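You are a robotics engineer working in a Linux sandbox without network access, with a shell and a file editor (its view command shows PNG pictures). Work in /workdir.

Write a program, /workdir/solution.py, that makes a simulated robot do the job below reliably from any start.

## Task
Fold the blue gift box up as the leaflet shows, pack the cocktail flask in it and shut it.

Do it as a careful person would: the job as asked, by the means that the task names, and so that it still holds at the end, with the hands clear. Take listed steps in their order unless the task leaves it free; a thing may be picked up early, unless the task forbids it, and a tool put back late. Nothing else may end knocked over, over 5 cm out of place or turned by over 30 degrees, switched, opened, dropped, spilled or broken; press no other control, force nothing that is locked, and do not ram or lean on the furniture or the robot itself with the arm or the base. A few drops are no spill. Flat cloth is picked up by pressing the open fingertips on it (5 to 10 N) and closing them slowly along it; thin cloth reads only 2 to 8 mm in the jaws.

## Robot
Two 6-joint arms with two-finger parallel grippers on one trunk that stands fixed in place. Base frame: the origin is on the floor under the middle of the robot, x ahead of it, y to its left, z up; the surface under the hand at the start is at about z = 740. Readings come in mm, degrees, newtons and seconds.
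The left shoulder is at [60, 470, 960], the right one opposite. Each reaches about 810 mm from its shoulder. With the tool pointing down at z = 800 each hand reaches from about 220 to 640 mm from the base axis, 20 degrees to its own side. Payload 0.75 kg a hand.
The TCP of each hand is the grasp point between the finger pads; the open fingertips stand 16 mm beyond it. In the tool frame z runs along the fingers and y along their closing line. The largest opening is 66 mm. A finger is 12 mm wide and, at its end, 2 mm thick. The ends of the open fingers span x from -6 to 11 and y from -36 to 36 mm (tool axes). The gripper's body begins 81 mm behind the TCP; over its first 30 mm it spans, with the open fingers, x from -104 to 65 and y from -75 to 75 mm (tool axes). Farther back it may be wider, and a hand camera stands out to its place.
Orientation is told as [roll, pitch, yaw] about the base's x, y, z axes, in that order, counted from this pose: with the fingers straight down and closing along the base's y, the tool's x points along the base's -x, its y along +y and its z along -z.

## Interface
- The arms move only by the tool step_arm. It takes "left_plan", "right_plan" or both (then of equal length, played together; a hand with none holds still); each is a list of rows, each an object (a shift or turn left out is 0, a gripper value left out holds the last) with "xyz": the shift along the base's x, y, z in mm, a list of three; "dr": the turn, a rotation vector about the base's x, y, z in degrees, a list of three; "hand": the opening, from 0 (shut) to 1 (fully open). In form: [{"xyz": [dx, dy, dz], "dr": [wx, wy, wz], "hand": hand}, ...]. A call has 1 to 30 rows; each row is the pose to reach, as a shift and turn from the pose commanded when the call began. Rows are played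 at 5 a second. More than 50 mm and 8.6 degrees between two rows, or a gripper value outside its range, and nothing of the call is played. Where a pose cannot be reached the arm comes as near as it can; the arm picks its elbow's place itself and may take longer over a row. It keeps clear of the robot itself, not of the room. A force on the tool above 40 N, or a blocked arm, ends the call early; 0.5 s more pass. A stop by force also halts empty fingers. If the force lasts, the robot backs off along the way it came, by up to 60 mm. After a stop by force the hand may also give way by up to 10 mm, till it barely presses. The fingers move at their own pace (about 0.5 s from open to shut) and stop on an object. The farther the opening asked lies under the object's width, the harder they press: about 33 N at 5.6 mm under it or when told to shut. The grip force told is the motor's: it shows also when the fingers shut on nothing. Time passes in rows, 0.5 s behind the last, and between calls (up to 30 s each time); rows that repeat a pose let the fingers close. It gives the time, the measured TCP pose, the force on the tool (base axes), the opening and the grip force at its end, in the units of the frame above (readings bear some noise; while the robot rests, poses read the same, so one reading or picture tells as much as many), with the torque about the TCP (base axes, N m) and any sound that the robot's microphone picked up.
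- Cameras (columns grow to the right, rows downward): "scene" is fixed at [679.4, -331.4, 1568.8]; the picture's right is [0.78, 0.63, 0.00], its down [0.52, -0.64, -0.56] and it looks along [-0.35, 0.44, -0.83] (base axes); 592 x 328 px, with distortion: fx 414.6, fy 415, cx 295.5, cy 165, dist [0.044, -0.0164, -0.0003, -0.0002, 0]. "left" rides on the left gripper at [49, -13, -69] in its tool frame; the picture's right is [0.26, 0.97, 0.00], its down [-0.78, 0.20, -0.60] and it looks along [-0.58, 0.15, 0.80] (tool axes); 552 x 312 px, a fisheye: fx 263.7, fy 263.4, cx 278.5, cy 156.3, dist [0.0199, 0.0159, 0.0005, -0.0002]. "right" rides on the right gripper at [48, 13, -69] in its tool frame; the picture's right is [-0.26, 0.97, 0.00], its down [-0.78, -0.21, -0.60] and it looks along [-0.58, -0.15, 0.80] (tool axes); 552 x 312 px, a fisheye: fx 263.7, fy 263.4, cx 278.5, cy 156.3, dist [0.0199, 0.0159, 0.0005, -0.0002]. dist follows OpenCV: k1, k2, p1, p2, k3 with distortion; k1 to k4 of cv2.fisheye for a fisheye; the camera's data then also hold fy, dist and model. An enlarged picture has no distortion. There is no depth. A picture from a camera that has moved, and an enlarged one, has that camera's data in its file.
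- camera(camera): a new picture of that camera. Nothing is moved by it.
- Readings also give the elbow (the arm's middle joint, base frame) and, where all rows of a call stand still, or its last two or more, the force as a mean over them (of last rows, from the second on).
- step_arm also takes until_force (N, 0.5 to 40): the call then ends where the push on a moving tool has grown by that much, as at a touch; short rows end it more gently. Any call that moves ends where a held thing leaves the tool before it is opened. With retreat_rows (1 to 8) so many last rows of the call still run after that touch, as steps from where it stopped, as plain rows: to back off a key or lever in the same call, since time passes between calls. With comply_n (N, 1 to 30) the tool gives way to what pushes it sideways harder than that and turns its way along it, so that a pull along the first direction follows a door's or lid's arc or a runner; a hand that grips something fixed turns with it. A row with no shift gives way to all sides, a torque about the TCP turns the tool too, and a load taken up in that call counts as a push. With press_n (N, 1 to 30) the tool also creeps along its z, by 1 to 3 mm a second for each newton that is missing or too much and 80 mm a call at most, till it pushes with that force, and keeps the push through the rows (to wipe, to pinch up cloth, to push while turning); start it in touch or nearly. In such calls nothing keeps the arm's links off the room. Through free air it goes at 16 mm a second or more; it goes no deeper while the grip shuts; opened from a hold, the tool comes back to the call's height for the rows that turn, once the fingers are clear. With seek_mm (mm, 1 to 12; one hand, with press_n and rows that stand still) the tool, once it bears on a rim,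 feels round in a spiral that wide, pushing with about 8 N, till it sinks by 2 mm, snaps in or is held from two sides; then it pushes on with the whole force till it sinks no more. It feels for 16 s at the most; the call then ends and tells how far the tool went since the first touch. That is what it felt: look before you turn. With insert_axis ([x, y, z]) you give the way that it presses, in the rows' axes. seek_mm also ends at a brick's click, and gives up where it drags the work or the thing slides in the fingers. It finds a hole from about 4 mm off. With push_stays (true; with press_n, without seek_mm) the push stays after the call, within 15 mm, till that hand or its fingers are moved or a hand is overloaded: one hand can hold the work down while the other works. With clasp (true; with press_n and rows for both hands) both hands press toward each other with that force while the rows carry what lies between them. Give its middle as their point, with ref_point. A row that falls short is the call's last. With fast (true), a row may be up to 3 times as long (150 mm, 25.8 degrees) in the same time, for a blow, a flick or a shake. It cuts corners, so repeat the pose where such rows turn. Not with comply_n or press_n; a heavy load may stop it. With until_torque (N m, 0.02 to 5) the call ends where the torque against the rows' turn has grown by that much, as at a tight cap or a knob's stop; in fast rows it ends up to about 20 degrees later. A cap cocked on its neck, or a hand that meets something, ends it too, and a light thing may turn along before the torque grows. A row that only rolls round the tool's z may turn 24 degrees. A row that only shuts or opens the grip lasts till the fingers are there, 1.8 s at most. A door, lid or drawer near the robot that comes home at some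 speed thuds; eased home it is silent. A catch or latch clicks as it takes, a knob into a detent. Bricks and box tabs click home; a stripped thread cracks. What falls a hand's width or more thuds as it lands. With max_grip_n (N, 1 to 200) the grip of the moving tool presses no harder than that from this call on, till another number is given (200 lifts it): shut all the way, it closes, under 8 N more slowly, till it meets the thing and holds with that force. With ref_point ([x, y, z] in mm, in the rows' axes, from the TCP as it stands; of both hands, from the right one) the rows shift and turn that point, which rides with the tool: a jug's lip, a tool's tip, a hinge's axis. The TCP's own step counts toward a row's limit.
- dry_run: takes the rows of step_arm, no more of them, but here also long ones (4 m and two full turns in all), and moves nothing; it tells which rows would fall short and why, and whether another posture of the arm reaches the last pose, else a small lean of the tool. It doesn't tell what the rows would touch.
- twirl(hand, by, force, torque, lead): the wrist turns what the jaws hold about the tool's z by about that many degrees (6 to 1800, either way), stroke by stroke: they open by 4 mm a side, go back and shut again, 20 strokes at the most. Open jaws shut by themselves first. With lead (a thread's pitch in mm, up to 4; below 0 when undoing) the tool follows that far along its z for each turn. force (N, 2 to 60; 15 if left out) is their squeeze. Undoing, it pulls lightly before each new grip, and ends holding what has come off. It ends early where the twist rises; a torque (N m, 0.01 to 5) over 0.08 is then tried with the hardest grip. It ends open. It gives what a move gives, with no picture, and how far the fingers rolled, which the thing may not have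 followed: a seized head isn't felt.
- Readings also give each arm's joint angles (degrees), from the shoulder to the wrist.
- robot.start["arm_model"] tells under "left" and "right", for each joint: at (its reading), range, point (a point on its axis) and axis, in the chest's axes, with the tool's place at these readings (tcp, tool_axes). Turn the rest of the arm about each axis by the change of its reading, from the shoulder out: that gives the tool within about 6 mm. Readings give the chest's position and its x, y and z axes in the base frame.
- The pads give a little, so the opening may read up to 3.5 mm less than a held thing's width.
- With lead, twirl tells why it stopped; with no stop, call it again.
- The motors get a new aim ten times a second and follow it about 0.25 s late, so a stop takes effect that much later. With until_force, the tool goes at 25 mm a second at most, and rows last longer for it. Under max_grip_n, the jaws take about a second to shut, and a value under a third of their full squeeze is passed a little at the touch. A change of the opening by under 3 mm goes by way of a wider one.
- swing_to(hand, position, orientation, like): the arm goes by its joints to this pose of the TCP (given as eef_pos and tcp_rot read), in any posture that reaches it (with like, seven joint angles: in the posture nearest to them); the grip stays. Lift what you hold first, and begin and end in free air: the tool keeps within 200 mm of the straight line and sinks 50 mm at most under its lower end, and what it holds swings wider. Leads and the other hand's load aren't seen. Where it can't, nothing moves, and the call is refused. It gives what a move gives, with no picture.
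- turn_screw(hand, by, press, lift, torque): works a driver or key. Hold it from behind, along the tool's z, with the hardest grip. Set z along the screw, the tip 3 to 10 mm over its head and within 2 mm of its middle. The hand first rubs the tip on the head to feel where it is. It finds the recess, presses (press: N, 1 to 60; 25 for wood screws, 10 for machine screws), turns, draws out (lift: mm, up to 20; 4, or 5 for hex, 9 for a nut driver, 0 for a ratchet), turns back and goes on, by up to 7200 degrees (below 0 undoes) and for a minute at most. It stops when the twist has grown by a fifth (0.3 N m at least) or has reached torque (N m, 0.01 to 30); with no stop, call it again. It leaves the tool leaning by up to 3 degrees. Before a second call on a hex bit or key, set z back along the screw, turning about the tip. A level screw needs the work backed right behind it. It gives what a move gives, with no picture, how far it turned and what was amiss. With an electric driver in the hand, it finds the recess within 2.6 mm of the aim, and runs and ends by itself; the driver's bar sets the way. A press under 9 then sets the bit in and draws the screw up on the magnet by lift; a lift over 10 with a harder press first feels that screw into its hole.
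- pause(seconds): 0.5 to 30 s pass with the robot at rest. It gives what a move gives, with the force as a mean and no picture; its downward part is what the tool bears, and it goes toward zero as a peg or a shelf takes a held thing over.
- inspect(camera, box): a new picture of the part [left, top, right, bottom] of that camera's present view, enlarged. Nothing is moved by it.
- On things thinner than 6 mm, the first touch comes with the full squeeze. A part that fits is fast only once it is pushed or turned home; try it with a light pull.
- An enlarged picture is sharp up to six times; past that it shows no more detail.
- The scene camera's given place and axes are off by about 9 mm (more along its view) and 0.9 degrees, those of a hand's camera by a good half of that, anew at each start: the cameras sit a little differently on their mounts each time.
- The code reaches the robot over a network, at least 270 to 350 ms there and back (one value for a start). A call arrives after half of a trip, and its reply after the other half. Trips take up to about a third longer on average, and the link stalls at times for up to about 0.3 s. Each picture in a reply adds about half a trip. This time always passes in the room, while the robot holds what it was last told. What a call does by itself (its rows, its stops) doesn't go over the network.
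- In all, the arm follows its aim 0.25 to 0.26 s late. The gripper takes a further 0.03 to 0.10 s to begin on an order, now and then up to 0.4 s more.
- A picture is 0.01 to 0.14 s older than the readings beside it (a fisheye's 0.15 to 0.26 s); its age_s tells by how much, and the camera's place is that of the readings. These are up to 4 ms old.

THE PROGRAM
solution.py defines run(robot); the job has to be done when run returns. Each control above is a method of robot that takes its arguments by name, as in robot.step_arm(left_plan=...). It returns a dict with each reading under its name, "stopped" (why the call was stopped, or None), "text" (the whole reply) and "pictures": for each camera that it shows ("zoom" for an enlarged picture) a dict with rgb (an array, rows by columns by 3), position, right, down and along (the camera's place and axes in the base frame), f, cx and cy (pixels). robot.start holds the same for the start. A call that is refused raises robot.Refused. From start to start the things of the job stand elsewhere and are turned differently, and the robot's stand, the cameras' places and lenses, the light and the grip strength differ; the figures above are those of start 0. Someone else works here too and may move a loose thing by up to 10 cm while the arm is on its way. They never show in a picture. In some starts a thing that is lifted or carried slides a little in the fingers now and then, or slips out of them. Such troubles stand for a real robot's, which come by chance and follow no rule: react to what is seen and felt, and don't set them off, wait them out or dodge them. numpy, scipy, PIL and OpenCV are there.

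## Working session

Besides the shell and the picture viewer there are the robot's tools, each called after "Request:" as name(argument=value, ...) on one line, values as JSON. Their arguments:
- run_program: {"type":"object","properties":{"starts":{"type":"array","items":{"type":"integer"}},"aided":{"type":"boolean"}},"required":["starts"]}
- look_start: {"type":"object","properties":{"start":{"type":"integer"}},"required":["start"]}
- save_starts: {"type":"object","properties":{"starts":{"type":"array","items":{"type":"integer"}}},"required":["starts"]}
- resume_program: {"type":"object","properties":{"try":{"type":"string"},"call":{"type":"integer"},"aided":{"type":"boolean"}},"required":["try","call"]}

Start 0 reads:
t: 0.0
left_eef_pos: [401.2, 288.2, 1041.7]
left_tcp_rot: [0.4, 0.8, -0.1]
left_ft_force: [-0.4, 0.1, 0.3]
left_torque: [0.04, 0.0, -0.03]
left_finger_gap: 66.0
left_finger_force: 0.1
left_joint angles: [28.0, 5.9, 0.0, 86.2, 0.0, 88.8, 27.9]
left_elbow: [139.0, 427.9, 1252.0]
right_eef_pos: [288.0, -22.7, 1060.8]
right_tcp_rot: [-0.9, 0.5, 0.2]
right_ft_force: [0.4, 1.5, 1.8]
right_torque: [-0.01, -0.01, -0.02]
right_finger_gap: 66.0
right_finger_force: 0.1
right_joint angles: [63.0, 34.2, 0.0, 39.2, 0.1, 107.6, 62.7]
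right_elbow: [159.1, -276.1, 1175.0]
chest position: [-0.1, -0.0, 959.8]
chest axes: [[1.0, 0.0, 0.0], [0.0, 1.0, 0.0], [0.0, 0.0, 1.0]]
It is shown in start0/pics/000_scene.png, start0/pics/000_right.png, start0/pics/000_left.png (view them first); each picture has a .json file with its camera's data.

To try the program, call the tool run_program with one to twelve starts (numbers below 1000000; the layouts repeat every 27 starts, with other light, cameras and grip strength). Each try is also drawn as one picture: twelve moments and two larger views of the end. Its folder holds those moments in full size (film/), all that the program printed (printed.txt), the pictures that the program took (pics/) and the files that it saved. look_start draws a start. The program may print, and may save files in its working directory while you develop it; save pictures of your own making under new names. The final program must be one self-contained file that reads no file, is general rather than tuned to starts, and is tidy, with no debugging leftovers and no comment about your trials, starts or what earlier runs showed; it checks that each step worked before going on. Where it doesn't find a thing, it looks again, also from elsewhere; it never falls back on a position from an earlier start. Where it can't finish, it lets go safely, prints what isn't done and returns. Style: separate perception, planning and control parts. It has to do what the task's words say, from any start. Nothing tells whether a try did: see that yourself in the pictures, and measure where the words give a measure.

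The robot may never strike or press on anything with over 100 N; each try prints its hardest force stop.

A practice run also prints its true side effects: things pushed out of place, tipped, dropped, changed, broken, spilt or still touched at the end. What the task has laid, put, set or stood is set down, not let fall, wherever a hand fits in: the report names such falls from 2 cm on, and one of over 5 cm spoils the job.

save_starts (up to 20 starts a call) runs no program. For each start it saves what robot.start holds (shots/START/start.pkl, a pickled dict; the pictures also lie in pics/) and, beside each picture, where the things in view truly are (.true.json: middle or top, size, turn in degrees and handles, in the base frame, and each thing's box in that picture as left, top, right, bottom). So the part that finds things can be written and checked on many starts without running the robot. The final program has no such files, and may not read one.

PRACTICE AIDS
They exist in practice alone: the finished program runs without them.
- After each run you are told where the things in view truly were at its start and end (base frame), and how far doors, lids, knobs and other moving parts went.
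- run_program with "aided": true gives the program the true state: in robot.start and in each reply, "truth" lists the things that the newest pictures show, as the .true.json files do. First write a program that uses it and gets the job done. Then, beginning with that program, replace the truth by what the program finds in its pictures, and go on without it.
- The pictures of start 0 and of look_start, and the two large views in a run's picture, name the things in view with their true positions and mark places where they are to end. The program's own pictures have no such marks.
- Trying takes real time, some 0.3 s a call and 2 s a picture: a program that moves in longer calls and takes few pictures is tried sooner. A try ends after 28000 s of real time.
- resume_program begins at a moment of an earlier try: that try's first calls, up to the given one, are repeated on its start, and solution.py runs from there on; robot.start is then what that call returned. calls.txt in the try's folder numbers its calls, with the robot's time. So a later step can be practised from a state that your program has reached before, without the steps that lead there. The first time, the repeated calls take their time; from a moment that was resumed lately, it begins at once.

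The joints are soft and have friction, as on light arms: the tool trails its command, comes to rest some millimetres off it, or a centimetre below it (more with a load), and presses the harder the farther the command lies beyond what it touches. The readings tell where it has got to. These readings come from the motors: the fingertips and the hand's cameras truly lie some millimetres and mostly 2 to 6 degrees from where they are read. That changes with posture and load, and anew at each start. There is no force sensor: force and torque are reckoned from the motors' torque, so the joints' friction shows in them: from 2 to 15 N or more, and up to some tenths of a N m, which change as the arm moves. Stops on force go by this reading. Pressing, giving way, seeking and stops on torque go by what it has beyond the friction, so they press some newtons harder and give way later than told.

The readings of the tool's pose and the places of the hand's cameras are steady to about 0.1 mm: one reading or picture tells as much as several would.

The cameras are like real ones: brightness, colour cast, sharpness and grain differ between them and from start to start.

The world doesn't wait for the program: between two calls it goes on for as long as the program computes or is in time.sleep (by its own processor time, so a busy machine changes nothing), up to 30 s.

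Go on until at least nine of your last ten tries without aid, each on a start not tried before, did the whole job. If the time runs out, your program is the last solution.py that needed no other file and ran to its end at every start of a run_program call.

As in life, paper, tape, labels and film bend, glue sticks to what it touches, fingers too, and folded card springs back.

```bash
cd /workdir; ls -laR . | head -50; cat start0/pics/*.json; nproc; free -g; python3 -c "import cv2, numpy, scipy; print(cv2.__version__, numpy.__version__, scipy.__version__)"
```

```text
.:
total 16
drwxr-xr-x  4 agent agent 4096 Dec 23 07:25 .
drwxr-xr-x 22 root  root  4096 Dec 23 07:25 ..
drwxr-xr-x  2 agent agent 4096 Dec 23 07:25 pics
drwxr-xr-x  3 agent agent 4096 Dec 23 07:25 start0

./pics:
total 8
drwxr-xr-x 2 agent agent 4096 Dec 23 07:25 .
drwxr-xr-x 4 agent agent 4096 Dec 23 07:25 ..

./start0:
total 12
drwxr-xr-x 3 agent agent 4096 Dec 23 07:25 .
drwxr-xr-x 4 agent agent 4096 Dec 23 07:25 ..
drwxr-xr-x 2 agent agent 4096 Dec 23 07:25 pics

./start0/pics:
total 844
drwxr-xr-x 2 agent agent   4096 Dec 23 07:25 .
drwxr-xr-x 3 agent agent   4096 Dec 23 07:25 ..
-rw-r--r-- 1 agent agent    272 Jan  1  1970 000_left.json
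-rw-r--r-- 1 agent agent 264509 Jan  1  1970 000_left.png
-rw-r--r-- 1 agent agent    273 Jan  1  1970 000_right.json
-rw-r--r-- 1 agent agent 265265 Jan  1  1970 000_right.png
-rw-r--r-- 1 agent agent    274 Jan  1  1970 000_scene.json
-rw-r--r-- 1 agent agent 308469 Jan  1  1970 000_scene.png
{"position": [353.0, 274.8, 1110.3], "right": [-0.2542, 0.9671, 0.0108], "down": [0.7842, 0.1996, 0.5876], "along": [0.5661, 0.1577, -0.8092], "f": 263.7, "cx": 278.5, "cy": 156.3, "fy": 263.4, "dist": [0.0199, 0.0159, 0.0005, -0.0002], "model": "fisheye", "age_s": 0.211}{"position": [240.1, -9.6, 1129.6], "right": [0.2518, 0.9677, -0.0163], "down": [0.7813, -0.1933, 0.5935], "along": [0.5711, -0.1621, -0.8046], "f": 263.7, "cx": 278.5, "cy": 156.3, "fy": 263.4, "dist": [0.0199, 0.0159, 0.0005, -0.0002], "model": "fisheye", "age_s": 0.192}{"position": [679.4, -331.4, 1568.8], "right": [0.7778, 0.6285, 0.0], "down": [0.5188, -0.6421, -0.5644], "along": [-0.3547, 0.439, -0.8255], "f": 414.6, "cx": 295.5, "cy": 165.0, "fy": 415.0, "dist": [0.044, -0.0164, -0.0003, -0.0002, 0], "model": "radial", "age_s": 0.098}2
               total        used        free      shared  buff/cache   available
Mem:               3           0           3           0           0           3
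Swap:              0           0           0
4.12.0 2.3.5 1.16.1
```

View /workdir/start0/pics/000_scene.png

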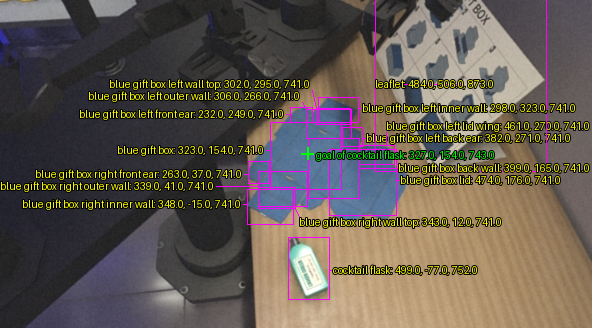

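View /workdir/start0/pics/000_right.png

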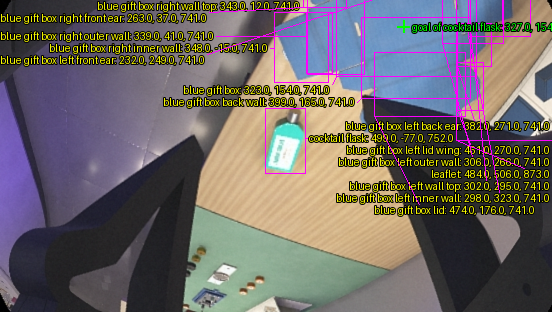

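View /workdir/start0/pics/000_left.png

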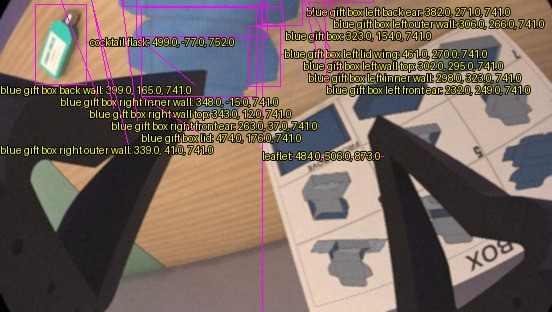

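Request:
save_starts(starts=[0,1,2,3,4,5,6,7,8,9,10,11,12,13,14,15,16,17,18,19])

```text
shots/0: start.pkl, pics/000_scene.true.json, pics/000_right.true.json, pics/000_left.true.json
shots/1: start.pkl, pics/000_scene.true.json, pics/000_right.true.json, pics/000_left.true.json
shots/2: start.pkl, pics/000_scene.true.json, pics/000_right.true.json, pics/000_left.true.json
shots/3: start.pkl, pics/000_scene.true.json, pics/000_right.true.json, pics/000_left.true.json
shots/4: start.pkl, pics/000_scene.true.json, pics/000_right.true.json, pics/000_left.true.json
shots/5: start.pkl, pics/000_scene.true.json, pics/000_right.true.json, pics/000_left.true.json
shots/6: start.pkl, pics/000_scene.true.json, pics/000_right.true.json, pics/000_left.true.json
shots/7: start.pkl, pics/000_scene.true.json, pics/000_right.true.json, pics/000_left.true.json
shots/8: start.pkl, pics/000_scene.true.json, pics/000_right.true.json, pics/000_left.true.json
shots/9: start.pkl, pics/000_scene.true.json, pics/000_right.true.json, pics/000_left.true.json
shots/10: start.pkl, pics/000_scene.true.json, pics/000_right.true.json, pics/000_left.true.json
shots/11: start.pkl, pics/000_scene.true.json, pics/000_right.true.json, pics/000_left.true.json
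shots/12: start.pkl, pics/000_scene.true.json, pics/000_right.true.json, pics/000_left.true.json
shots/13: start.pkl, pics/000_scene.true.json, pics/000_right.true.json, pics/000_left.true.json
shots/14: start.pkl, pics/000_scene.true.json, pics/000_right.true.json, pics/000_left.true.json
shots/15: start.pkl, pics/000_scene.true.json, pics/000_right.true.json, pics/000_left.true.json
shots/16: start.pkl, pics/000_scene.true.json, pics/000_right.true.json, pics/000_left.true.json
shots/17: start.pkl, pics/000_scene.true.json, pics/000_right.true.json, pics/000_left.true.json
shots/18: start.pkl, pics/000_scene.true.json, pics/000_right.true.json, pics/000_left.true.json
shots/19: start.pkl, pics/000_scene.true.json, pics/000_right.true.json, pics/000_left.true.json
```

Request:
save_starts(starts=[20,21,22,23,24,25,26])

```text
shots/20: start.pkl, pics/000_scene.true.json, pics/000_right.true.json, pics/000_left.true.json
shots/21: start.pkl, pics/000_scene.true.json, pics/000_right.true.json, pics/000_left.true.json
shots/22: start.pkl, pics/000_scene.true.json, pics/000_right.true.json, pics/000_left.true.json
shots/23: start.pkl, pics/000_scene.true.json, pics/000_right.true.json, pics/000_left.true.json
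shots/24: start.pkl, pics/000_scene.true.json, pics/000_right.true.json, pics/000_left.true.json
shots/25: start.pkl, pics/000_scene.true.json, pics/000_right.true.json, pics/000_left.true.json
shots/26: start.pkl, pics/000_scene.true.json, pics/000_right.true.json, pics/000_left.true.json
```

```bash
cd /workdir; ls shots/0 shots/0/pics; cat shots/0/pics/000_scene.true.json; python3 -c "
import pickle
d=pickle.load(open('shots/0/start.pkl','rb'))
for k,v in d.items():
    if k=='pictures':
        for c,p in v.items(): print(c,{a:(b if a!='rgb' else b.shape) for a,b in p.items()})
    else: print(k,v)
"
```

```text
shots/0:
pics
start.pkl

shots/0/pics:
000_left.json
000_left.png
000_left.true.json
000_right.json
000_right.png
000_right.true.json
000_scene.json
000_scene.png
000_scene.true.json
{"time_s": 0.0, "things": [{"name": "blue gift box", "centre": [323.0, 154.0, 741.0], "size": [176.0, 103.0, 3.0], "yaw": -82.0, "tilt": 0, "foot_top_z": [740.0, 743.0], "box": [270, 122, 341, 189]}, {"name": "cocktail flask", "centre": [499.0, -77.0, 752.0], "size": [125.0, 52.0, 23.0], "yaw": 152.0, "tilt": 0, "foot_top_z": [740.0, 763.0], "box": [288, 237, 329, 299]}, {"name": "blue gift box inside", "top": [327.0, 154.0, 743.0], "size": [132.0, 76.0], "yaw": -82.0}, {"name": "blue gift box left back ear", "centre": [382.0, 271.0, 741.0], "handles": [[376.0, 287.0, 741.0]], "moves": "turns", "axis": [0.99, 0.15, 0.0], "pivot": [387.0, 249.0, 741.0], "now": 0.0, "shut_open": [90.0, 0.0], "box": [342, 127, 362, 146]}, {"name": "blue gift box left lid wing", "centre": [461.0, 270.0, 741.0], "handles": [[469.0, 287.0, 741.0]], "moves": "turns", "axis": [0.99, 0.15, 0.0], "pivot": [461.0, 252.0, 741.0], "now": 0.0, "shut_open": [90.0, 0.0], "box": [359, 145, 394, 164]}, {"name":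 "blue gift box left outer wall", "centre": [306.0, 266.0, 741.0], "moves": "turns", "axis": [0.99, 0.15, 0.0], "pivot": [310.0, 241.0, 741.0], "now": -0.0, "shut_open": [90.0, 0.0], "box": [306, 109, 351, 138]}, {"name": "leaflet", "centre": [484.0, 506.0, 873.0], "size": [420.0, 193.0, 265.0], "yaw": -38.0, "tilt": 0, "foot_top_z": [740.0, 1005.0], "box": [375, -3, 546, 171]}, {"name": "blue gift box left wall top", "centre": [302.0, 295.0, 741.0], "moves": "turns", "axis": [0.99, 0.15, 0.0], "pivot": [302.0, 291.0, 741.0], "now": -0.0, "shut_open": [90.0, 0.0], "box": [316, 108, 350, 124]}, {"name": "blue gift box left inner wall", "centre": [298.0, 323.0, 741.0], "handles": [[295.0, 340.0, 741.0]], "moves": "turns", "axis": [0.99, 0.15, 0.0], "pivot": [301.0, 298.0, 741.0], "now": 0.0, "shut_open": [90.0, 0.0], "box": [318, 97, 358, 122]}, {"name": "blue gift box back wall", "centre": [399.0, 165.0, 741.0], "moves": "turns", "axis": [0.15, -0.99, 0.0], "pivot": [374.0, 161.0, 741.0], "now": -0.0, "shut_open": [90.0, 0.0], "box": [308, 138, 359, 198]}, {"name": "blue gift box right inner wall", "centre": [348.0, -15.0, 741.0], "handles": [[350.0, -33.0, 741.0]], "moves": "turns", "axis": [-0.99, -0.15, 0.0], "pivot": [344.0, 9.0, 741.0], "now": 0.0, "shut_open": [90.0, 0.0], "box": [247, 189, 293, 224]}, {"name": "blue gift box right wall top", "centre": [343.0, 12.0, 741.0], "moves": "turns", "axis": [-0.99, -0.15, 0.0], "pivot": [343.0, 16.0, 741.0], "now": -0.0, "shut_open": [90.0, 0.0], "box": [258, 187, 295, 208]}, {"name": "blue gift box right front ear", "centre": [263.0, 37.0, 741.0], "handles": [[270.0, 20.0, 741.0]], "moves": "turns", "axis": [-0.99, -0.15, 0.0], "pivot": [258.0, 58.0, 741.0], "now": -0.0, "shut_open": [90.0, 0.0], "box": [248, 161, 269, 183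]}, {"name": "blue gift box lid", "centre": [474.0, 176.0, 741.0], "moves": "turns", "axis": [0.15, -0.99, 0.0], "pivot": [424.0, 169.0, 741.0], "now": -0.0, "shut_open": [90.0, 0.0], "box": [329, 149, 396, 215]}, {"name": "blue gift box right outer wall", "centre": [339.0, 41.0, 741.0], "moves": "turns", "axis": [-0.99, -0.15, 0.0], "pivot": [336.0, 66.0, 741.0], "now": -0.0, "shut_open": [90.0, 0.0], "box": [258, 171, 307, 206]}, {"name": "blue gift box left front ear", "centre": [232.0, 249.0, 741.0], "handles": [[234.0, 266.0, 741.0]], "moves": "turns", "axis": [0.99, 0.15, 0.0], "pivot": [233.0, 226.0, 741.0], "now": -0.0, "shut_open": [90.0, 0.0], "box": [290, 107, 312, 122]}]}stopped None
text t: 0.0
left_eef_pos: [401.2, 288.2, 1041.7]
left_tcp_rot: [0.4, 0.8, -0.1]
left_ft_force: [-0.4, 0.1, 0.3]
left_torque: [0.04, 0.0, -0.03]
left_finger_gap: 66.0
left_finger_force: 0.1
left_joint angles: [28.0, 5.9, 0.0, 86.2, 0.0, 88.8, 27.9]
left_elbow: [139.0, 427.9, 1252.0]
right_eef_pos: [288.0, -22.7, 1060.8]
right_tcp_rot: [-0.9, 0.5, 0.2]
right_ft_force: [0.4, 1.5, 1.8]
right_torque: [-0.01, -0.01, -0.02]
right_finger_gap: 66.0
right_finger_force: 0.1
right_joint angles: [63.0, 34.2, 0.0, 39.2, 0.1, 107.6, 62.7]
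right_elbow: [159.1, -276.1, 1175.0]
chest position: [-0.1, -0.0, 959.8]
chest axes: [[1.0, 0.0, 0.0], [0.0, 1.0, 0.0], [0.0, 0.0, 1.0]]
t 0.0
left_eef_pos [401.2, 288.2, 1041.7]
left_tcp_rot [0.4, 0.8, -0.1]
left_ft_force [-0.4, 0.1, 0.3]
left_torque [0.04, 0.0, -0.03]
left_finger_gap 66.0
left_finger_force 0.1
left_joint angles [28.0, 5.9, 0.0, 86.2, 0.0, 88.8, 27.9]
left_elbow [139.0, 427.9, 1252.0]
right_eef_pos [288.0, -22.7, 1060.8]
right_tcp_rot [-0.9, 0.5, 0.2]
right_ft_force [0.4, 1.5, 1.8]
right_torque [-0.01, -0.01, -0.02]
right_finger_gap 66.0
right_finger_force 0.1
right_joint angles [63.0, 34.2, 0.0, 39.2, 0.1, 107.6, 62.7]
right_elbow [159.1, -276.1, 1175.0]
chest position [-0.1, -0.0, 959.8]
chest axes [[1.0, 0.0, 0.0], [0.0, 1.0, 0.0], [0.0, 0.0, 1.0]]
scene {'position': array([ 679.4, -331.4, 1568.8]), 'right': array([0.7778, 0.6285, 0.    ]), 'down': array([ 0.5188, -0.6421, -0.5644]), 'along': array([-0.3547,  0.439 , -0.8255]), 'f': 414.6, 'cx': 295.5, 'cy': 165.0, 'fy': 415.0, 'dist': array([ 0.044 , -0.0164, -0.0003, -0.0002,  0.    ]), 'model': 'radial', 'age_s': 0.098, 'rgb': (328, 592, 3)}
right {'position': array([ 240.1,   -9.6, 1129.6]), 'right': array([ 0.2518,  0.9677, -0.0163]), 'down': array([ 0.7813, -0.1933,  0.5935]), 'along': array([ 0.5711, -0.1621, -0.8046]), 'f': 263.7, 'cx': 278.5, 'cy': 156.3, 'fy': 263.4, 'dist': array([ 0.0199,  0.0159,  0.0005, -0.0002]), 'model': 'fisheye', 'age_s': 0.192, 'rgb': (312, 552, 3)}
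left {'position': array([ 353. ,  274.8, 1110.3]), 'right': array([-0.2542,  0.9671,  0.0108]), 'down': array([0.7842, 0.1996, 0.5876]), 'along': array([ 0.5661,  0.1577, -0.8092]), 'f': 263.7, 'cx': 278.5, 'cy': 156.3, 'fy': 263.4, 'dist': array([ 0.0199,  0.0159,  0.0005, -0.0002]), 'model': 'fisheye', 'age_s': 0.211, 'rgb': (312, 552, 3)}
arm_model {'left': {'at': [28.04, 5.86, 0.0, 86.23, 0.02, 88.84, 27.85], 'range': [[-175.0, 175.0], [-104.0, 70.0], [0.0, 0.0], [2.0, 178.0], [-175.0, 175.0], [-105.0, 126.0], [-175.0, 175.0]], 'point': [[60.0, 470.0, -48.0], [60.0, 470.0, 0.0], [60.0, 470.0, 0.0], [139.3, 427.8, 292.4], [315.7, 333.8, 285.1], [403.9, 286.8, 281.4], [402.4, 287.6, 176.7]], 'axis': [[0.0, 0.0, -1.0], [0.4701, 0.8826, 0.0], [0.0, 0.0, 0.0], [0.4701, 0.8826, 0.0], [-0.882, 0.4698, 0.0365], [0.4701, 0.8826, -0.0003], [0.0145, -0.0073, 0.9999]], 'slides': [False, False, False, False, False, False, False], 'tcp': [401.1, 288.3, 81.7], 'tool_axes': [[-0.9999, 0.0024, 0.0137], [0.0025, 1.0, 0.0073], [-0.0137, 0.0073, -0.9999]]}, 'right': {'at': [62.98, 34.19, 0.0, 39.21, 0.07, 107.6, 62.73], 'range': [[-175.0, 175.0], [-104.0, 70.0], [0.0, 0.0], [2.0, 178.0], [-175.0, 175.0], [-105.0, 126.0], [-175.0, 175.0]], 'point': [[60.0, -470.0, -48.1], [60.0, -470.0, 0.0], [60.0, -470.0, 0.0], [159.0, -275.9, 214.7], [246.0, -105.2, 271.8], [289.6, -19.8, 300.4], [288.6, -21.4, 195.7]], 'axis': [[0.0, 0.0, 1.0], [-0.8909, 0.4543, 0.0], [0.0, 0.0, 0.0], [-0.8909, 0.4543, 0.0], [0.4354, 0.8537, 0.2857], [-0.891, 0.454, 0.0012], [-0.009, -0.015, -0.9998]], 'slides': [False, False, False, False, False, False, False], 'tcp': [287.9, -22.8, 100.7], 'tool_axes': [[-1.0, -0.0039, 0.0083], [-0.0041, 0.9999, -0.0149], [-0.0082, -0.015, -0.9999]]}}
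```

```bash
cd /workdir; mkdir -p tmp; cat > tmp/mont.py <<'E'
import pickle,numpy as np,cv2
ims=[]
for s in range(27):
    d=pickle.load(open(f'shots/{s}/start.pkl','rb'))
    im=d['pictures']['scene']['rgb'][:,:,::-1].copy()
    im=cv2.resize(im,(592,328))
    cv2.putText(im,str(s),(5,25),0,0.9,(0,255,255),2)
    ims.append(im)
for k in range(3):
    sub=ims[k*9:k*9+9]
    cv2.imwrite(f'tmp/m{k}.png',np.vstack([np.hstack(sub[i*3:i*3+3]) for i in range(3)]))
E
python3 tmp/mont.py
```

```text
(no output)
```

View /workdir/tmp/m0.png

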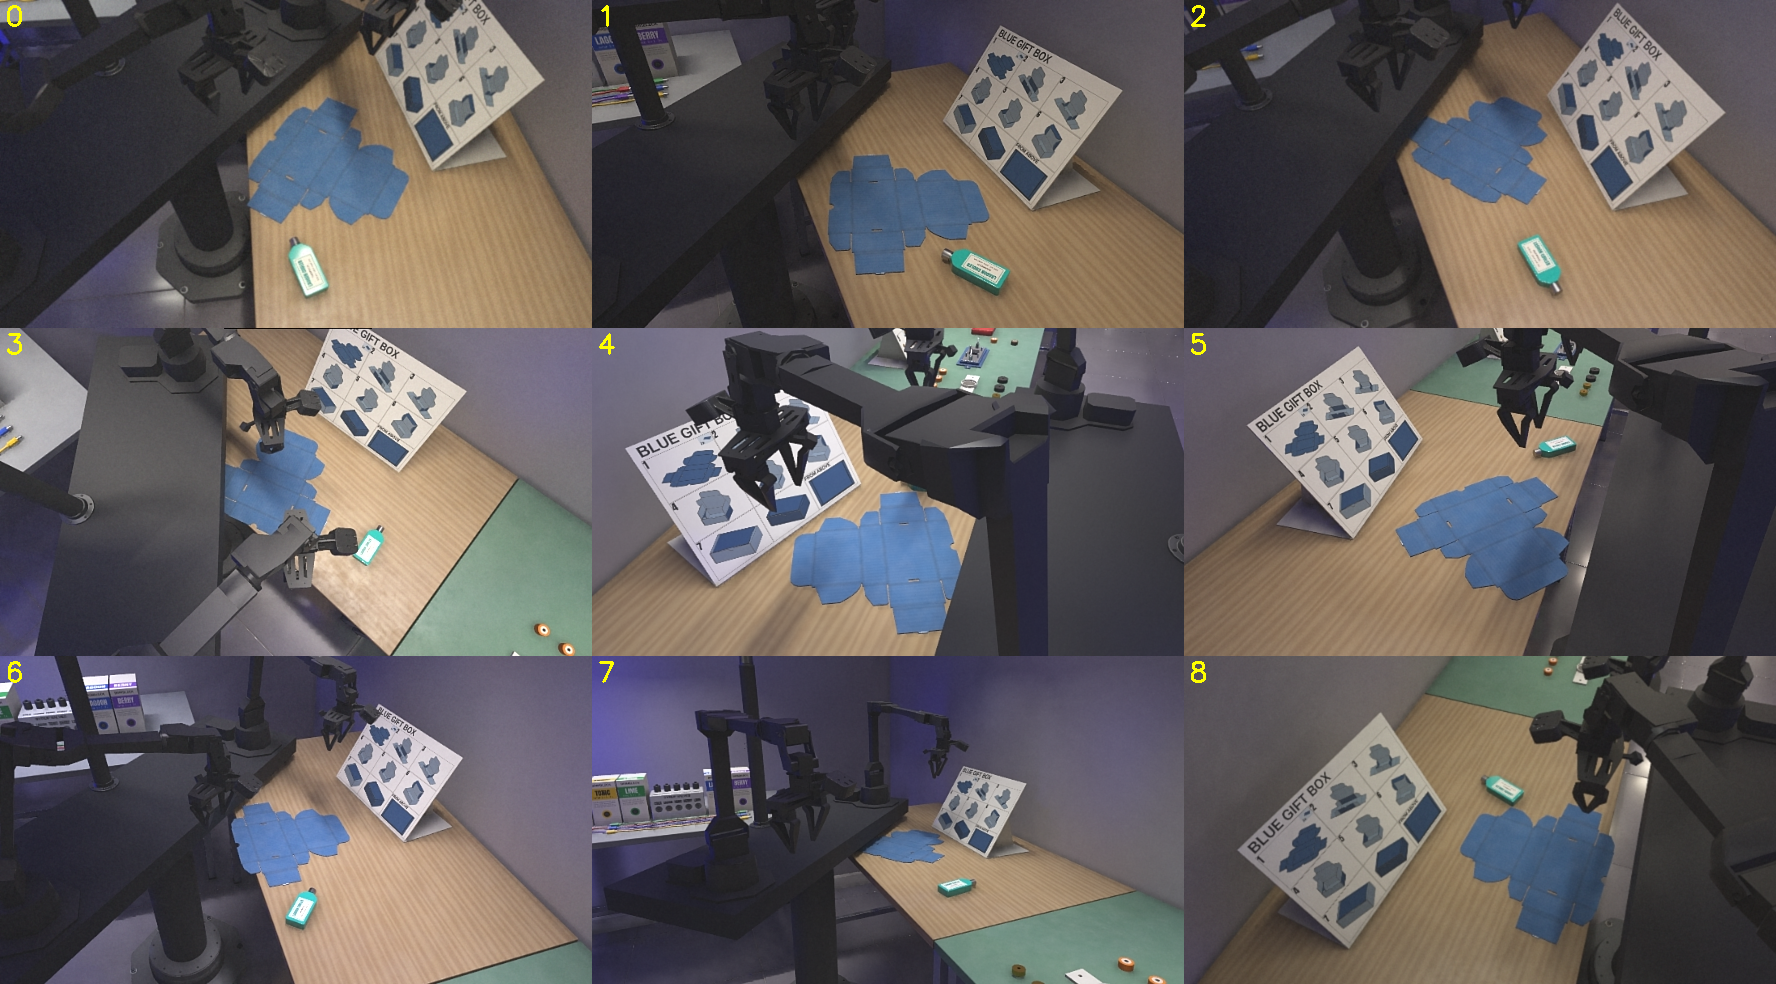

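View /workdir/tmp/m1.png

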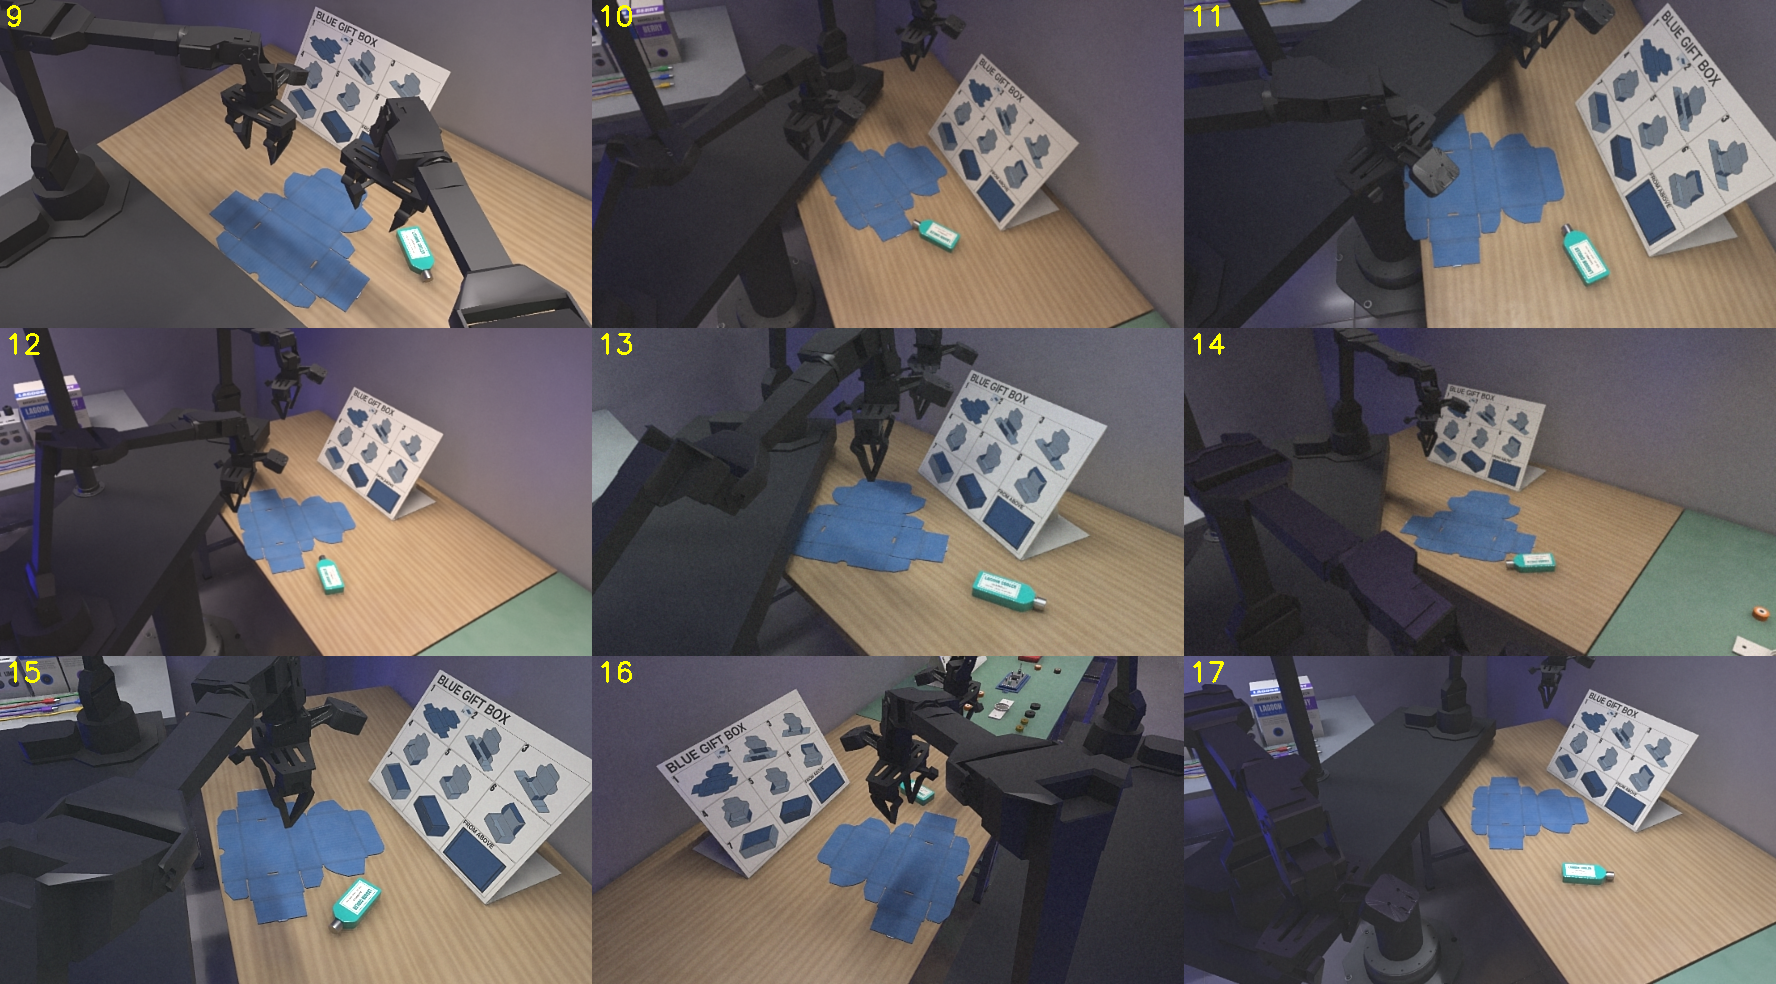

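View /workdir/tmp/m2.png

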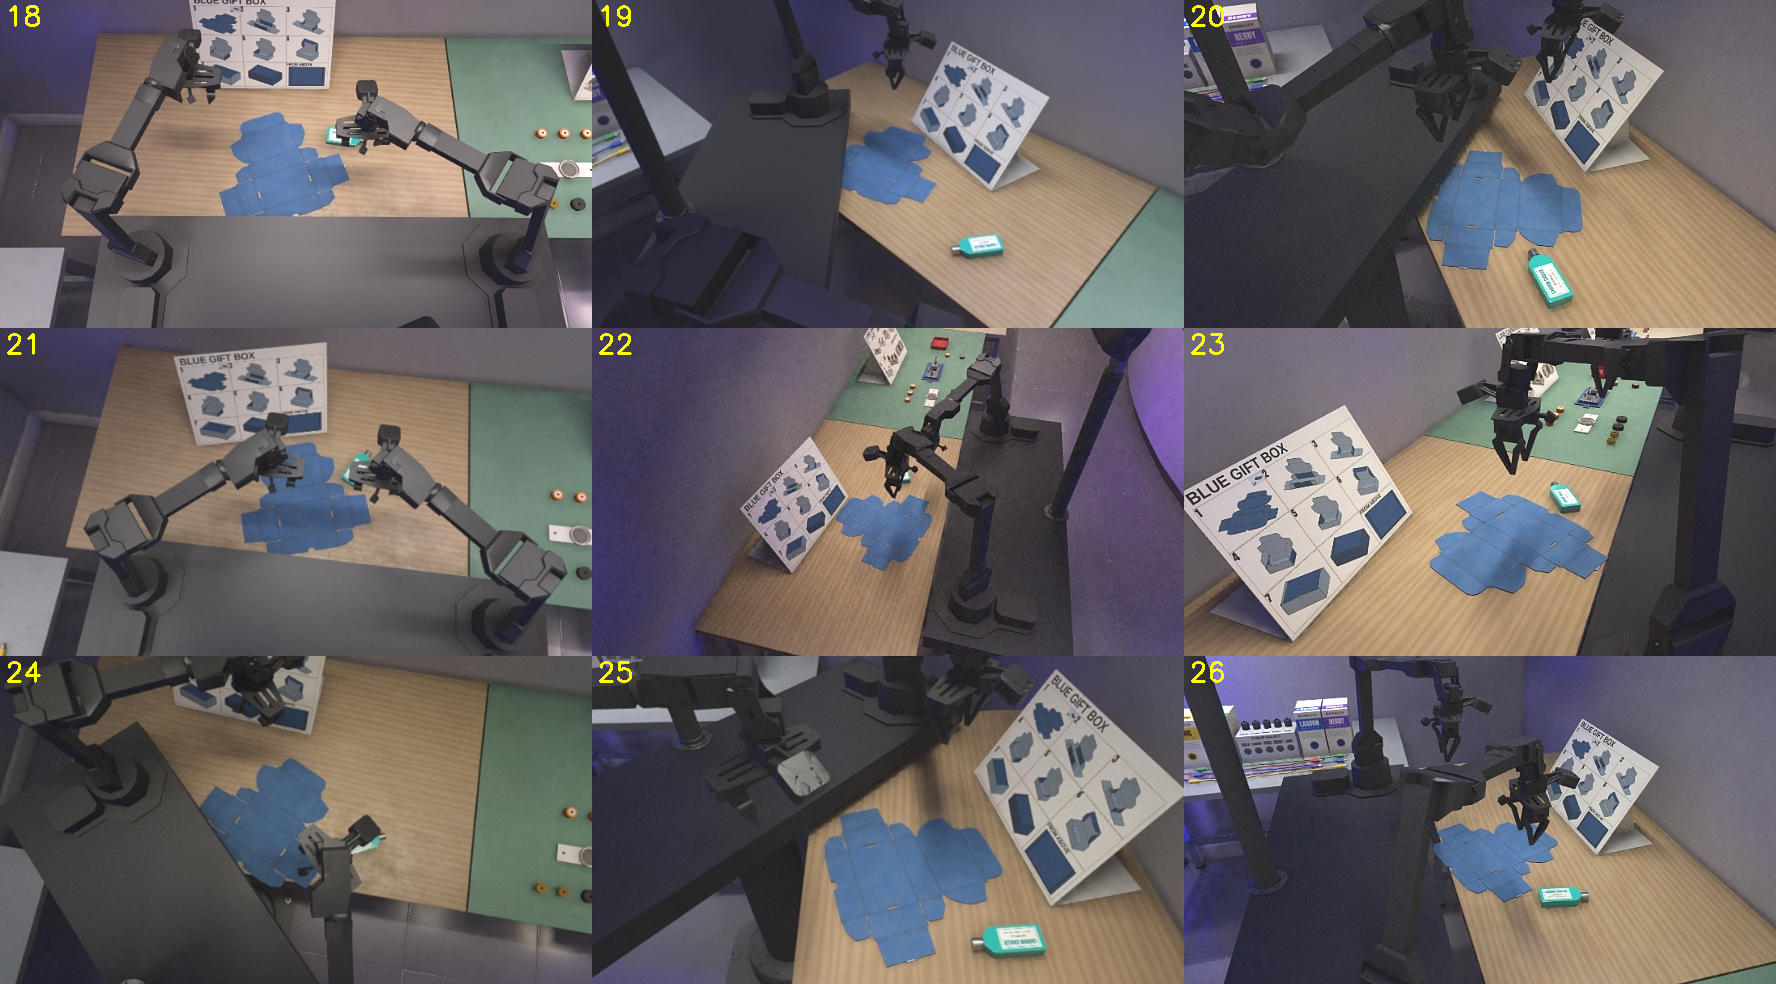

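```bash
cd /workdir; cat > tmp/tab.py <<'E'
import json,pickle,numpy as np
names=set()
for s in range(27):
    T={}
    for c in ['scene','left','right']:
        for t in json.load(open(f'shots/{s}/pics/000_{c}.true.json'))['things']:
            T[t['name']]=t
    names|=set(T)
    d=pickle.load(open(f'shots/{s}/start.pkl','rb'))
    b=T.get('blue gift box');f=T.get('cocktail flask');l=T.get('leaflet');lid=T.get('blue gift box lid')
    g=lambda t:(t['centre'],t['size'],t['yaw']) if t else None
    print(s,g(b),'lid',lid and lid['centre'],'|',g(f),'|',g(l), d['chest position'])
print(sorted(names))
E
python3 tmp/tab.py
cat > solution.py <<'E'
import numpy as np, cv2
def run(robot):
    r=robot.inspect(camera='scene',box=[350,20,540,215])
    r=robot.inspect(camera='scene',box=[380,25,480,115])
    r=robot.inspect(camera='scene',box=[440,50,540,140])
    r=robot.inspect(camera='scene',box=[350,90,450,180])
    r=robot.inspect(camera='scene',box=[410,115,510,210])
    r=robot.inspect(camera='scene',box=[225,145,410,285])
    print(r['text'])
    print({k:(v if k!='rgb' else v.shape) for k,v in r['pictures']['zoom'].items()})
    print(robot.start.get('truth'))
    print([a for a in dir(robot) if not a.startswith('_')])
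E
```

```text
0 ([323.0, 154.0, 741.0], [176.0, 103.0, 3.0], -82.0) lid [474.0, 176.0, 741.0] | ([499.0, -77.0, 752.0], [125.0, 52.0, 23.0], 152.0) | ([484.0, 506.0, 873.0], [420.0, 193.0, 265.0], -38.0) [-0.1, -0.0, 959.8]
1 ([377.0, 21.0, 741.0], [176.0, 103.0, 3.0], -63.0) lid None | ([625.0, -81.0, 752.0], [125.0, 52.0, 23.0], 167.0) | None [0.1, -0.2, 960.1]
2 ([345.0, 110.0, 741.0], [176.0, 103.0, 3.0], -14.0) lid [381.0, 258.0, 741.0] | ([600.0, -119.0, 752.0], [125.0, 52.0, 23.0], -43.0) | ([659.0, 301.0, 873.0], [420.0, 193.0, 265.0], -53.0) [0.0, -0.2, 960.1]
3 ([307.0, 38.0, 741.0], [176.0, 103.0, 3.0], -28.0) lid [378.0, 173.0, 741.0] | ([610.0, -123.0, 752.0], [125.0, 52.0, 23.0], 51.0) | None [-0.0, 0.0, 960.1]
4 ([302.0, 90.0, 741.0], [176.0, 103.0, 3.0], -64.0) lid [439.0, 157.0, 741.0] | ([333.0, -138.0, 752.0], [125.0, 52.0, 23.0], 9.0) | ([648.0, 83.0, 873.0], [420.0, 193.0, 265.0], -109.0) [0.1, 0.0, 960.1]
5 ([441.0, 75.0, 741.0], [176.0, 103.0, 3.0], 52.0) lid [320.0, 169.0, 741.0] | ([349.0, -243.0, 752.0], [125.0, 52.0, 23.0], 48.0) | None [-0.1, -0.0, 959.8]
6 ([337.0, 106.0, 741.0], [176.0, 103.0, 3.0], -46.0) lid [448.0, 211.0, 741.0] | ([556.0, -93.0, 752.0], [125.0, 52.0, 23.0], 94.0) | ([601.0, 495.0, 873.0], [420.0, 193.0, 265.0], -37.0) [0.1, -0.0, 959.9]
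7 ([268.0, 176.0, 741.0], [176.0, 103.0, 3.0], -14.0) lid [305.0, 324.0, 741.0] | ([581.0, -93.0, 752.0], [125.0, 52.0, 23.0], 52.0) | ([540.0, 413.0, 873.0], [420.0, 193.0, 265.0], -46.0) [0.0, 0.0, 959.8]
8 ([328.0, 87.0, 741.0], [176.0, 103.0, 3.0], -94.0) lid None | ([546.0, -92.0, 752.0], [125.0, 52.0, 23.0], -19.0) | None [0.0, -0.1, 960.1]
9 ([314.0, 98.0, 741.0], [176.0, 103.0, 3.0], -86.0) lid [466.0, 107.0, 741.0] | ([482.0, -138.0, 752.0], [125.0, 52.0, 23.0], -127.0) | None [0.1, -0.0, 959.9]
10 ([313.0, 168.0, 741.0], [176.0, 103.0, 3.0], -38.0) lid [407.0, 288.0, 741.0] | ([553.0, 86.0, 752.0], [125.0, 52.0, 23.0], 171.0) | ([620.0, 385.0, 873.0], [420.0, 193.0, 265.0], -43.0) [0.2, 0.1, 959.9]
11 ([276.0, 34.0, 741.0], [176.0, 103.0, 3.0], -48.0) lid [389.0, 136.0, 741.0] | ([592.0, 53.0, 752.0], [125.0, 52.0, 23.0], 150.0) | None [0.0, 0.1, 960.0]
12 ([350.0, 83.0, 741.0], [176.0, 103.0, 3.0], -61.0) lid [484.0, 157.0, 741.0] | ([551.0, -80.0, 752.0], [125.0, 52.0, 23.0], 117.0) | None [-0.0, 0.1, 960.0]
13 ([295.0, 158.0, 741.0], [176.0, 103.0, 3.0], -11.0) lid [325.0, 307.0, 741.0] | ([593.0, -15.0, 752.0], [125.0, 52.0, 23.0], -23.0) | ([613.0, 318.0, 873.0], [420.0, 193.0, 265.0], -60.0) [0.0, -0.0, 960.0]
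14 ([423.0, 28.0, 741.0], [176.0, 103.0, 3.0], -24.0) lid [486.0, 166.0, 741.0] | ([571.0, -138.0, 752.0], [125.0, 52.0, 23.0], 176.0) | None [0.1, -0.1, 960.1]
15 ([355.0, 112.0, 741.0], [176.0, 103.0, 3.0], -94.0) lid [507.0, 100.0, 741.0] | ([468.0, -98.0, 752.0], [125.0, 52.0, 23.0], -145.0) | None [-0.2, 0.1, 960.0]
16 ([351.0, 129.0, 741.0], [176.0, 103.0, 3.0], -80.0) lid [501.0, 156.0, 741.0] | ([499.0, -113.0, 752.0], [125.0, 52.0, 23.0], -14.0) | None [-0.0, 0.1, 959.9]
17 ([354.0, 156.0, 741.0], [176.0, 103.0, 3.0], -72.0) lid [499.0, 203.0, 741.0] | ([636.0, -67.0, 752.0], [125.0, 52.0, 23.0], 14.0) | ([641.0, 371.0, 873.0], [420.0, 193.0, 265.0], -41.0) [0.1, -0.0, 959.8]
18 ([293.0, 114.0, 741.0], [176.0, 103.0, 3.0], -71.0) lid [437.0, 164.0, 741.0] | ([450.0, -79.0, 752.0], [125.0, 52.0, 23.0], -98.0) | None [0.1, -0.1, 960.0]
19 ([259.0, 261.0, 741.0], [176.0, 103.0, 3.0], -30.0) lid [334.0, 393.0, 741.0] | ([527.0, -45.0, 752.0], [125.0, 52.0, 23.0], -171.0) | ([582.0, 395.0, 873.0], [420.0, 193.0, 265.0], -60.0) [-0.1, 0.0, 960.0]
20 ([274.0, 130.0, 741.0], [176.0, 103.0, 3.0], -76.0) lid [422.0, 167.0, 741.0] | ([482.0, -26.0, 752.0], [125.0, 52.0, 23.0], 131.0) | None [-0.2, 0.0, 959.9]
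21 ([309.0, 55.0, 741.0], [176.0, 103.0, 3.0], -74.0) lid None | ([491.0, -91.0, 752.0], [125.0, 52.0, 23.0], -29.0) | None [-0.2, -0.0, 959.9]
22 ([362.0, 147.0, 741.0], [176.0, 103.0, 3.0], -104.0) lid None | ([416.0, -171.0, 752.0], [125.0, 52.0, 23.0], -66.0) | None [-0.0, 0.0, 959.9]
23 ([386.0, 81.0, 741.0], [176.0, 103.0, 3.0], -20.0) lid [439.0, 224.0, 741.0] | ([343.0, -81.0, 752.0], [125.0, 52.0, 23.0], -53.0) | None [-0.0, -0.1, 959.9]
24 ([271.0, 159.0, 741.0], [176.0, 103.0, 3.0], -71.0) lid [415.0, 209.0, 741.0] | ([505.0, -29.0, 752.0], [125.0, 52.0, 23.0], -20.0) | ([502.0, 543.0, 873.0], [420.0, 193.0, 265.0], -48.0) [0.2, 0.1, 960.1]
25 ([365.0, 58.0, 741.0], [176.0, 103.0, 3.0], -31.0) lid [444.0, 188.0, 741.0] | ([637.0, 93.0, 752.0], [125.0, 52.0, 23.0], -133.0) | ([544.0, 420.0, 873.0], [420.0, 193.0, 265.0], -36.0) [0.0, 0.0, 960.0]
26 ([336.0, 86.0, 741.0], [176.0, 103.0, 3.0], -73.0) lid None | ([500.0, -146.0, 752.0], [125.0, 52.0, 23.0], -11.0) | None [-0.1, -0.0, 959.9]
['blue gift box', 'blue gift box back wall', 'blue gift box front wall', 'blue gift box inside', 'blue gift box left back ear', 'blue gift box left front ear', 'blue gift box left inner wall', 'blue gift box left lid wing', 'blue gift box left outer wall', 'blue gift box left wall top', 'blue gift box lid', 'blue gift box right back ear', 'blue gift box right front ear', 'blue gift box right inner wall', 'blue gift box right lid wing', 'blue gift box right outer wall', 'blue gift box right wall top', 'blue gift box tuck flap', 'cocktail flask', 'leaflet']
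```

Request:
run_program(starts=[1], aided=true)

```text
start 1: the program ran to its end; ended at 3 s after 6 calls; force stops 0; side effects: none; picture: runs/003_start1/film.png
truly, at the start (base frame, mm): blue gift box middle [377.0, 21.0, 741.0], turned -63.0 degrees; cocktail flask middle [625.0, -81.0, 752.0], turned 167.0 degrees; blue gift box inside top [381.0, 22.0, 743.0], turned -63.0 degrees; blue gift box right front ear middle [359.0, -109.0, 741.0], turned to -0.0 degrees (shut 90.0, open 0.0); blue gift box right outer wall middle [429.0, -81.0, 741.0], turned to -0.0 degrees (shut 90.0, open 0.0); blue gift box right wall top middle [443.0, -107.0, 741.0], turned to -0.0 degrees (shut 90.0, open 0.0); blue gift box front wall middle [309.0, -14.0, 741.0], turned to 0.0 degrees (shut 90.0, open 0.0); blue gift box right inner wall middle [455.0, -132.0, 741.0], turned to 0.0 degrees (shut 90.0, open 0.0); blue gift box left front ear middle [261.0, 82.0, 741.0], turned to -0.0 degrees (shut 90.0, open 0.0); blue gift box left outer wall middle [326.0, 122.0, 741.0], turned to -0.0 degrees (shut 90.0, open 0.0); blue gift box left wall top middle [312.0, 148.0, 741.0], turned to -0.0 degrees (shut 90.0, open 0.0); blue gift box left inner wall middle [300.0, 173.0, 741.0], turned to 0.0 degrees (shut 90.0, open 0.0); blue gift box right back ear middle [494.0, -40.0, 741.0], turned to 0.0 degrees (shut 90.0, open 0.0); blue gift box left back ear middle [396.0, 150.0, 741.0], turned to 0.0 degrees (shut 90.0, open 0.0); blue gift box back wall middle [446.0, 56.0, 741.0], turned to -0.0 degrees (shut 90.0, open 0.0); blue gift box right lid wing middle [557.0, 5.0, 741.0], turned to 0.0 degrees (shut 90.0, open 0.0)
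truly, at the end (base frame, mm): blue gift box middle [377.0, 21.0, 741.0], turned -63.0 degrees; cocktail flask middle [625.0, -81.0, 752.0], turned 167.0 degrees; blue gift box inside top [381.0, 22.0, 743.0], turned -63.0 degrees; blue gift box right front ear middle [359.0, -109.0, 741.0], turned to -0.0 degrees (shut 90.0, open 0.0); blue gift box right outer wall middle [429.0, -81.0, 741.0], turned to -0.0 degrees (shut 90.0, open 0.0); blue gift box right wall top middle [443.0, -107.0, 741.0], turned to -0.0 degrees (shut 90.0, open 0.0); blue gift box front wall middle [309.0, -14.0, 741.0], turned to 0.0 degrees (shut 90.0, open 0.0); blue gift box right inner wall middle [455.0, -132.0, 741.0], turned to 0.0 degrees (shut 90.0, open 0.0); blue gift box left front ear middle [261.0, 82.0, 741.0], turned to -0.0 degrees (shut 90.0, open 0.0); blue gift box left outer wall middle [326.0, 122.0, 741.0], turned to -0.0 degrees (shut 90.0, open 0.0); blue gift box left wall top middle [312.0, 148.0, 741.0], turned to -0.0 degrees (shut 90.0, open 0.0); blue gift box left inner wall middle [300.0, 173.0, 741.0], turned to 0.0 degrees (shut 90.0, open 0.0); blue gift box right back ear middle [494.0, -40.0, 741.0], turned to 0.0 degrees (shut 90.0, open 0.0); blue gift box left back ear middle [396.0, 150.0, 741.0], turned to 0.0 degrees (shut 90.0, open 0.0); blue gift box back wall middle [446.0, 56.0, 741.0], turned to -0.0 degrees (shut 90.0, open 0.0); blue gift box right lid wing middle [557.0, 5.0, 741.0], turned to 0.0 degrees (shut 90.0, open 0.0)
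truly, parts that move: blue gift box right front ear turns from 90 (shut) to 0 (open) degrees: -0 at the start, -0 to -0 on the way, -0 at the end; blue gift box right outer wall turns from 90 (shut) to 0 (open) degrees: -0 at the start, -0 to -0 on the way, -0 at the end; blue gift box right wall top turns from 90 (shut) to 0 (open) degrees: -0 at the start, -0 to -0 on the way, -0 at the end; blue gift box front wall turns from 90 (shut) to 0 (open) degrees: 0 at the start, 0 to 0 on the way, 0 at the end; blue gift box right inner wall turns from 90 (shut) to 0 (open) degrees: 0 at the start, 0 to 0 on the way, 0 at the end; blue gift box left front ear turns from 90 (shut) to 0 (open) degrees: -0 at the start, -0 to -0 on the way, -0 at the end; blue gift box left outer wall turns from 90 (shut) to 0 (open) degrees: -0 at the start, -0 to -0 on the way, -0 at the end; blue gift box left wall top turns from 90 (shut) to 0 (open) degrees: -0 at the start, -0 to -0 on the way, -0 at the end
right outer wall', 'centre': [429.0, -81.0, 741.0], 'moves': 'turns', 'axis': [-0.89, -0.46, 0.0], 'pivot': [418.0, -58.0, 741.0], 'now': -0.0, 'shut_open': [90.0, 0.0]}, {'name': 'blue gift box right wall top', 'centre': [443.0, -107.0, 741.0], 'moves': 'turns', 'axis': [-0.89, -0.46, 0.0], 'pivot': [441.0, -103.0, 741.0], 'now': -0.0, 'shut_open': [90.0, 0.0]}, {'name': 'blue gift box front wall', 'centre': [309.0, -14.0, 741.0], 'moves': 'turns', 'axis': [-0.46, 0.89, 0.0], 'pivot': [332.0, -3.0, 741.0], 'now': 0.0, 'shut_open': [90.0, 0.0]}, {'name': 'blue gift box right inner wall', 'centre': [455.0, -132.0, 741.0], 'handles': [[463.0, -147.0, 741.0]], 'moves': 'turns', 'axis': [-0.89, -0.46, 0.0], 'pivot': [444.0, -110.0, 741.0], 'now': 0.0, 'shut_open': [90.0, 0.0]}, {'name':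 'blue gift box left front ear', 'centre': [261.0, 82.0, 741.0], 'handles': [[257.0, 99.0, 741.0]], 'moves': 'turns', 'axis': [0.89, 0.46, 0.0], 'pivot': [270.0, 61.0, 741.0], 'now': -0.0, 'shut_open': [90.0, 0.0]}, {'name': 'blue gift box left outer wall', 'centre': [326.0, 122.0, 741.0], 'moves': 'turns', 'axis': [0.89, 0.46, 0.0], 'pivot': [337.0, 99.0, 741.0], 'now': -0.0, 'shut_open': [90.0, 0.0]}, {'name': 'blue gift box left wall top', 'centre': [312.0, 148.0, 741.0], 'moves': 'turns', 'axis': [0.89, 0.46, 0.0], 'pivot': [314.0, 145.0, 741.0], 'now': -0.0, 'shut_open': [90.0, 0.0]}, {'name': 'blue gift box left inner wall', 'centre': [300.0, 173.0, 741.0], 'handles': [[292.0, 188.0, 741.0]], 'moves': 'turns', 'axis': [0.89, 0.46, 0.0], 'pivot': [311.0, 151.0, 741.0], 'now': 0.0, 'shut_open': [90.0, 0.0]}, {'name': 'blue gift box right back ear', 'centre': [494.0, -40.0, 741.0], 'handles': [[498.0, -58.0, 741.0]], 'moves': 'turns', 'axis': [-0.89, -0.46, 0.0], 'pivot': [485.0, -20.0, 741.0], 'now': 0.0, 'shut_open': [90.0, 0.0]}, {'name': 'blue gift box left back ear', 'centre': [396.0, 150.0, 741.0], 'handles': [[385.0, 164.0, 741.0]], 'moves': 'turns', 'axis': [0.89, 0.46, 0.0], 'pivot': [408.0, 132.0, 741.0], 'now': 0.0, 'shut_open': [90.0, 0.0]}, {'name': 'blue gift box back wall', 'centre': [446.0, 56.0, 741.0], 'moves': 'turns', 'axis': [0.46, -0.89, 0.0], 'pivot': [423.0, 44.0, 741.0], 'now': -0.0, 'shut_open': [90.0, 0.0]}, {'name': 'blue gift box right lid wing', 'centre': [557.0, 5.0, 741.0], 'handles': [[574.0, -4.0, 741.0]], 'moves': 'turns', 'axis': [-0.89, -0.46, 0.0], 'pivot': [547.0, 21.0, 741.0], 'now': 0.0, 'shut_open': [90.0, 0.0]}]
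['Refused', 'start']
```

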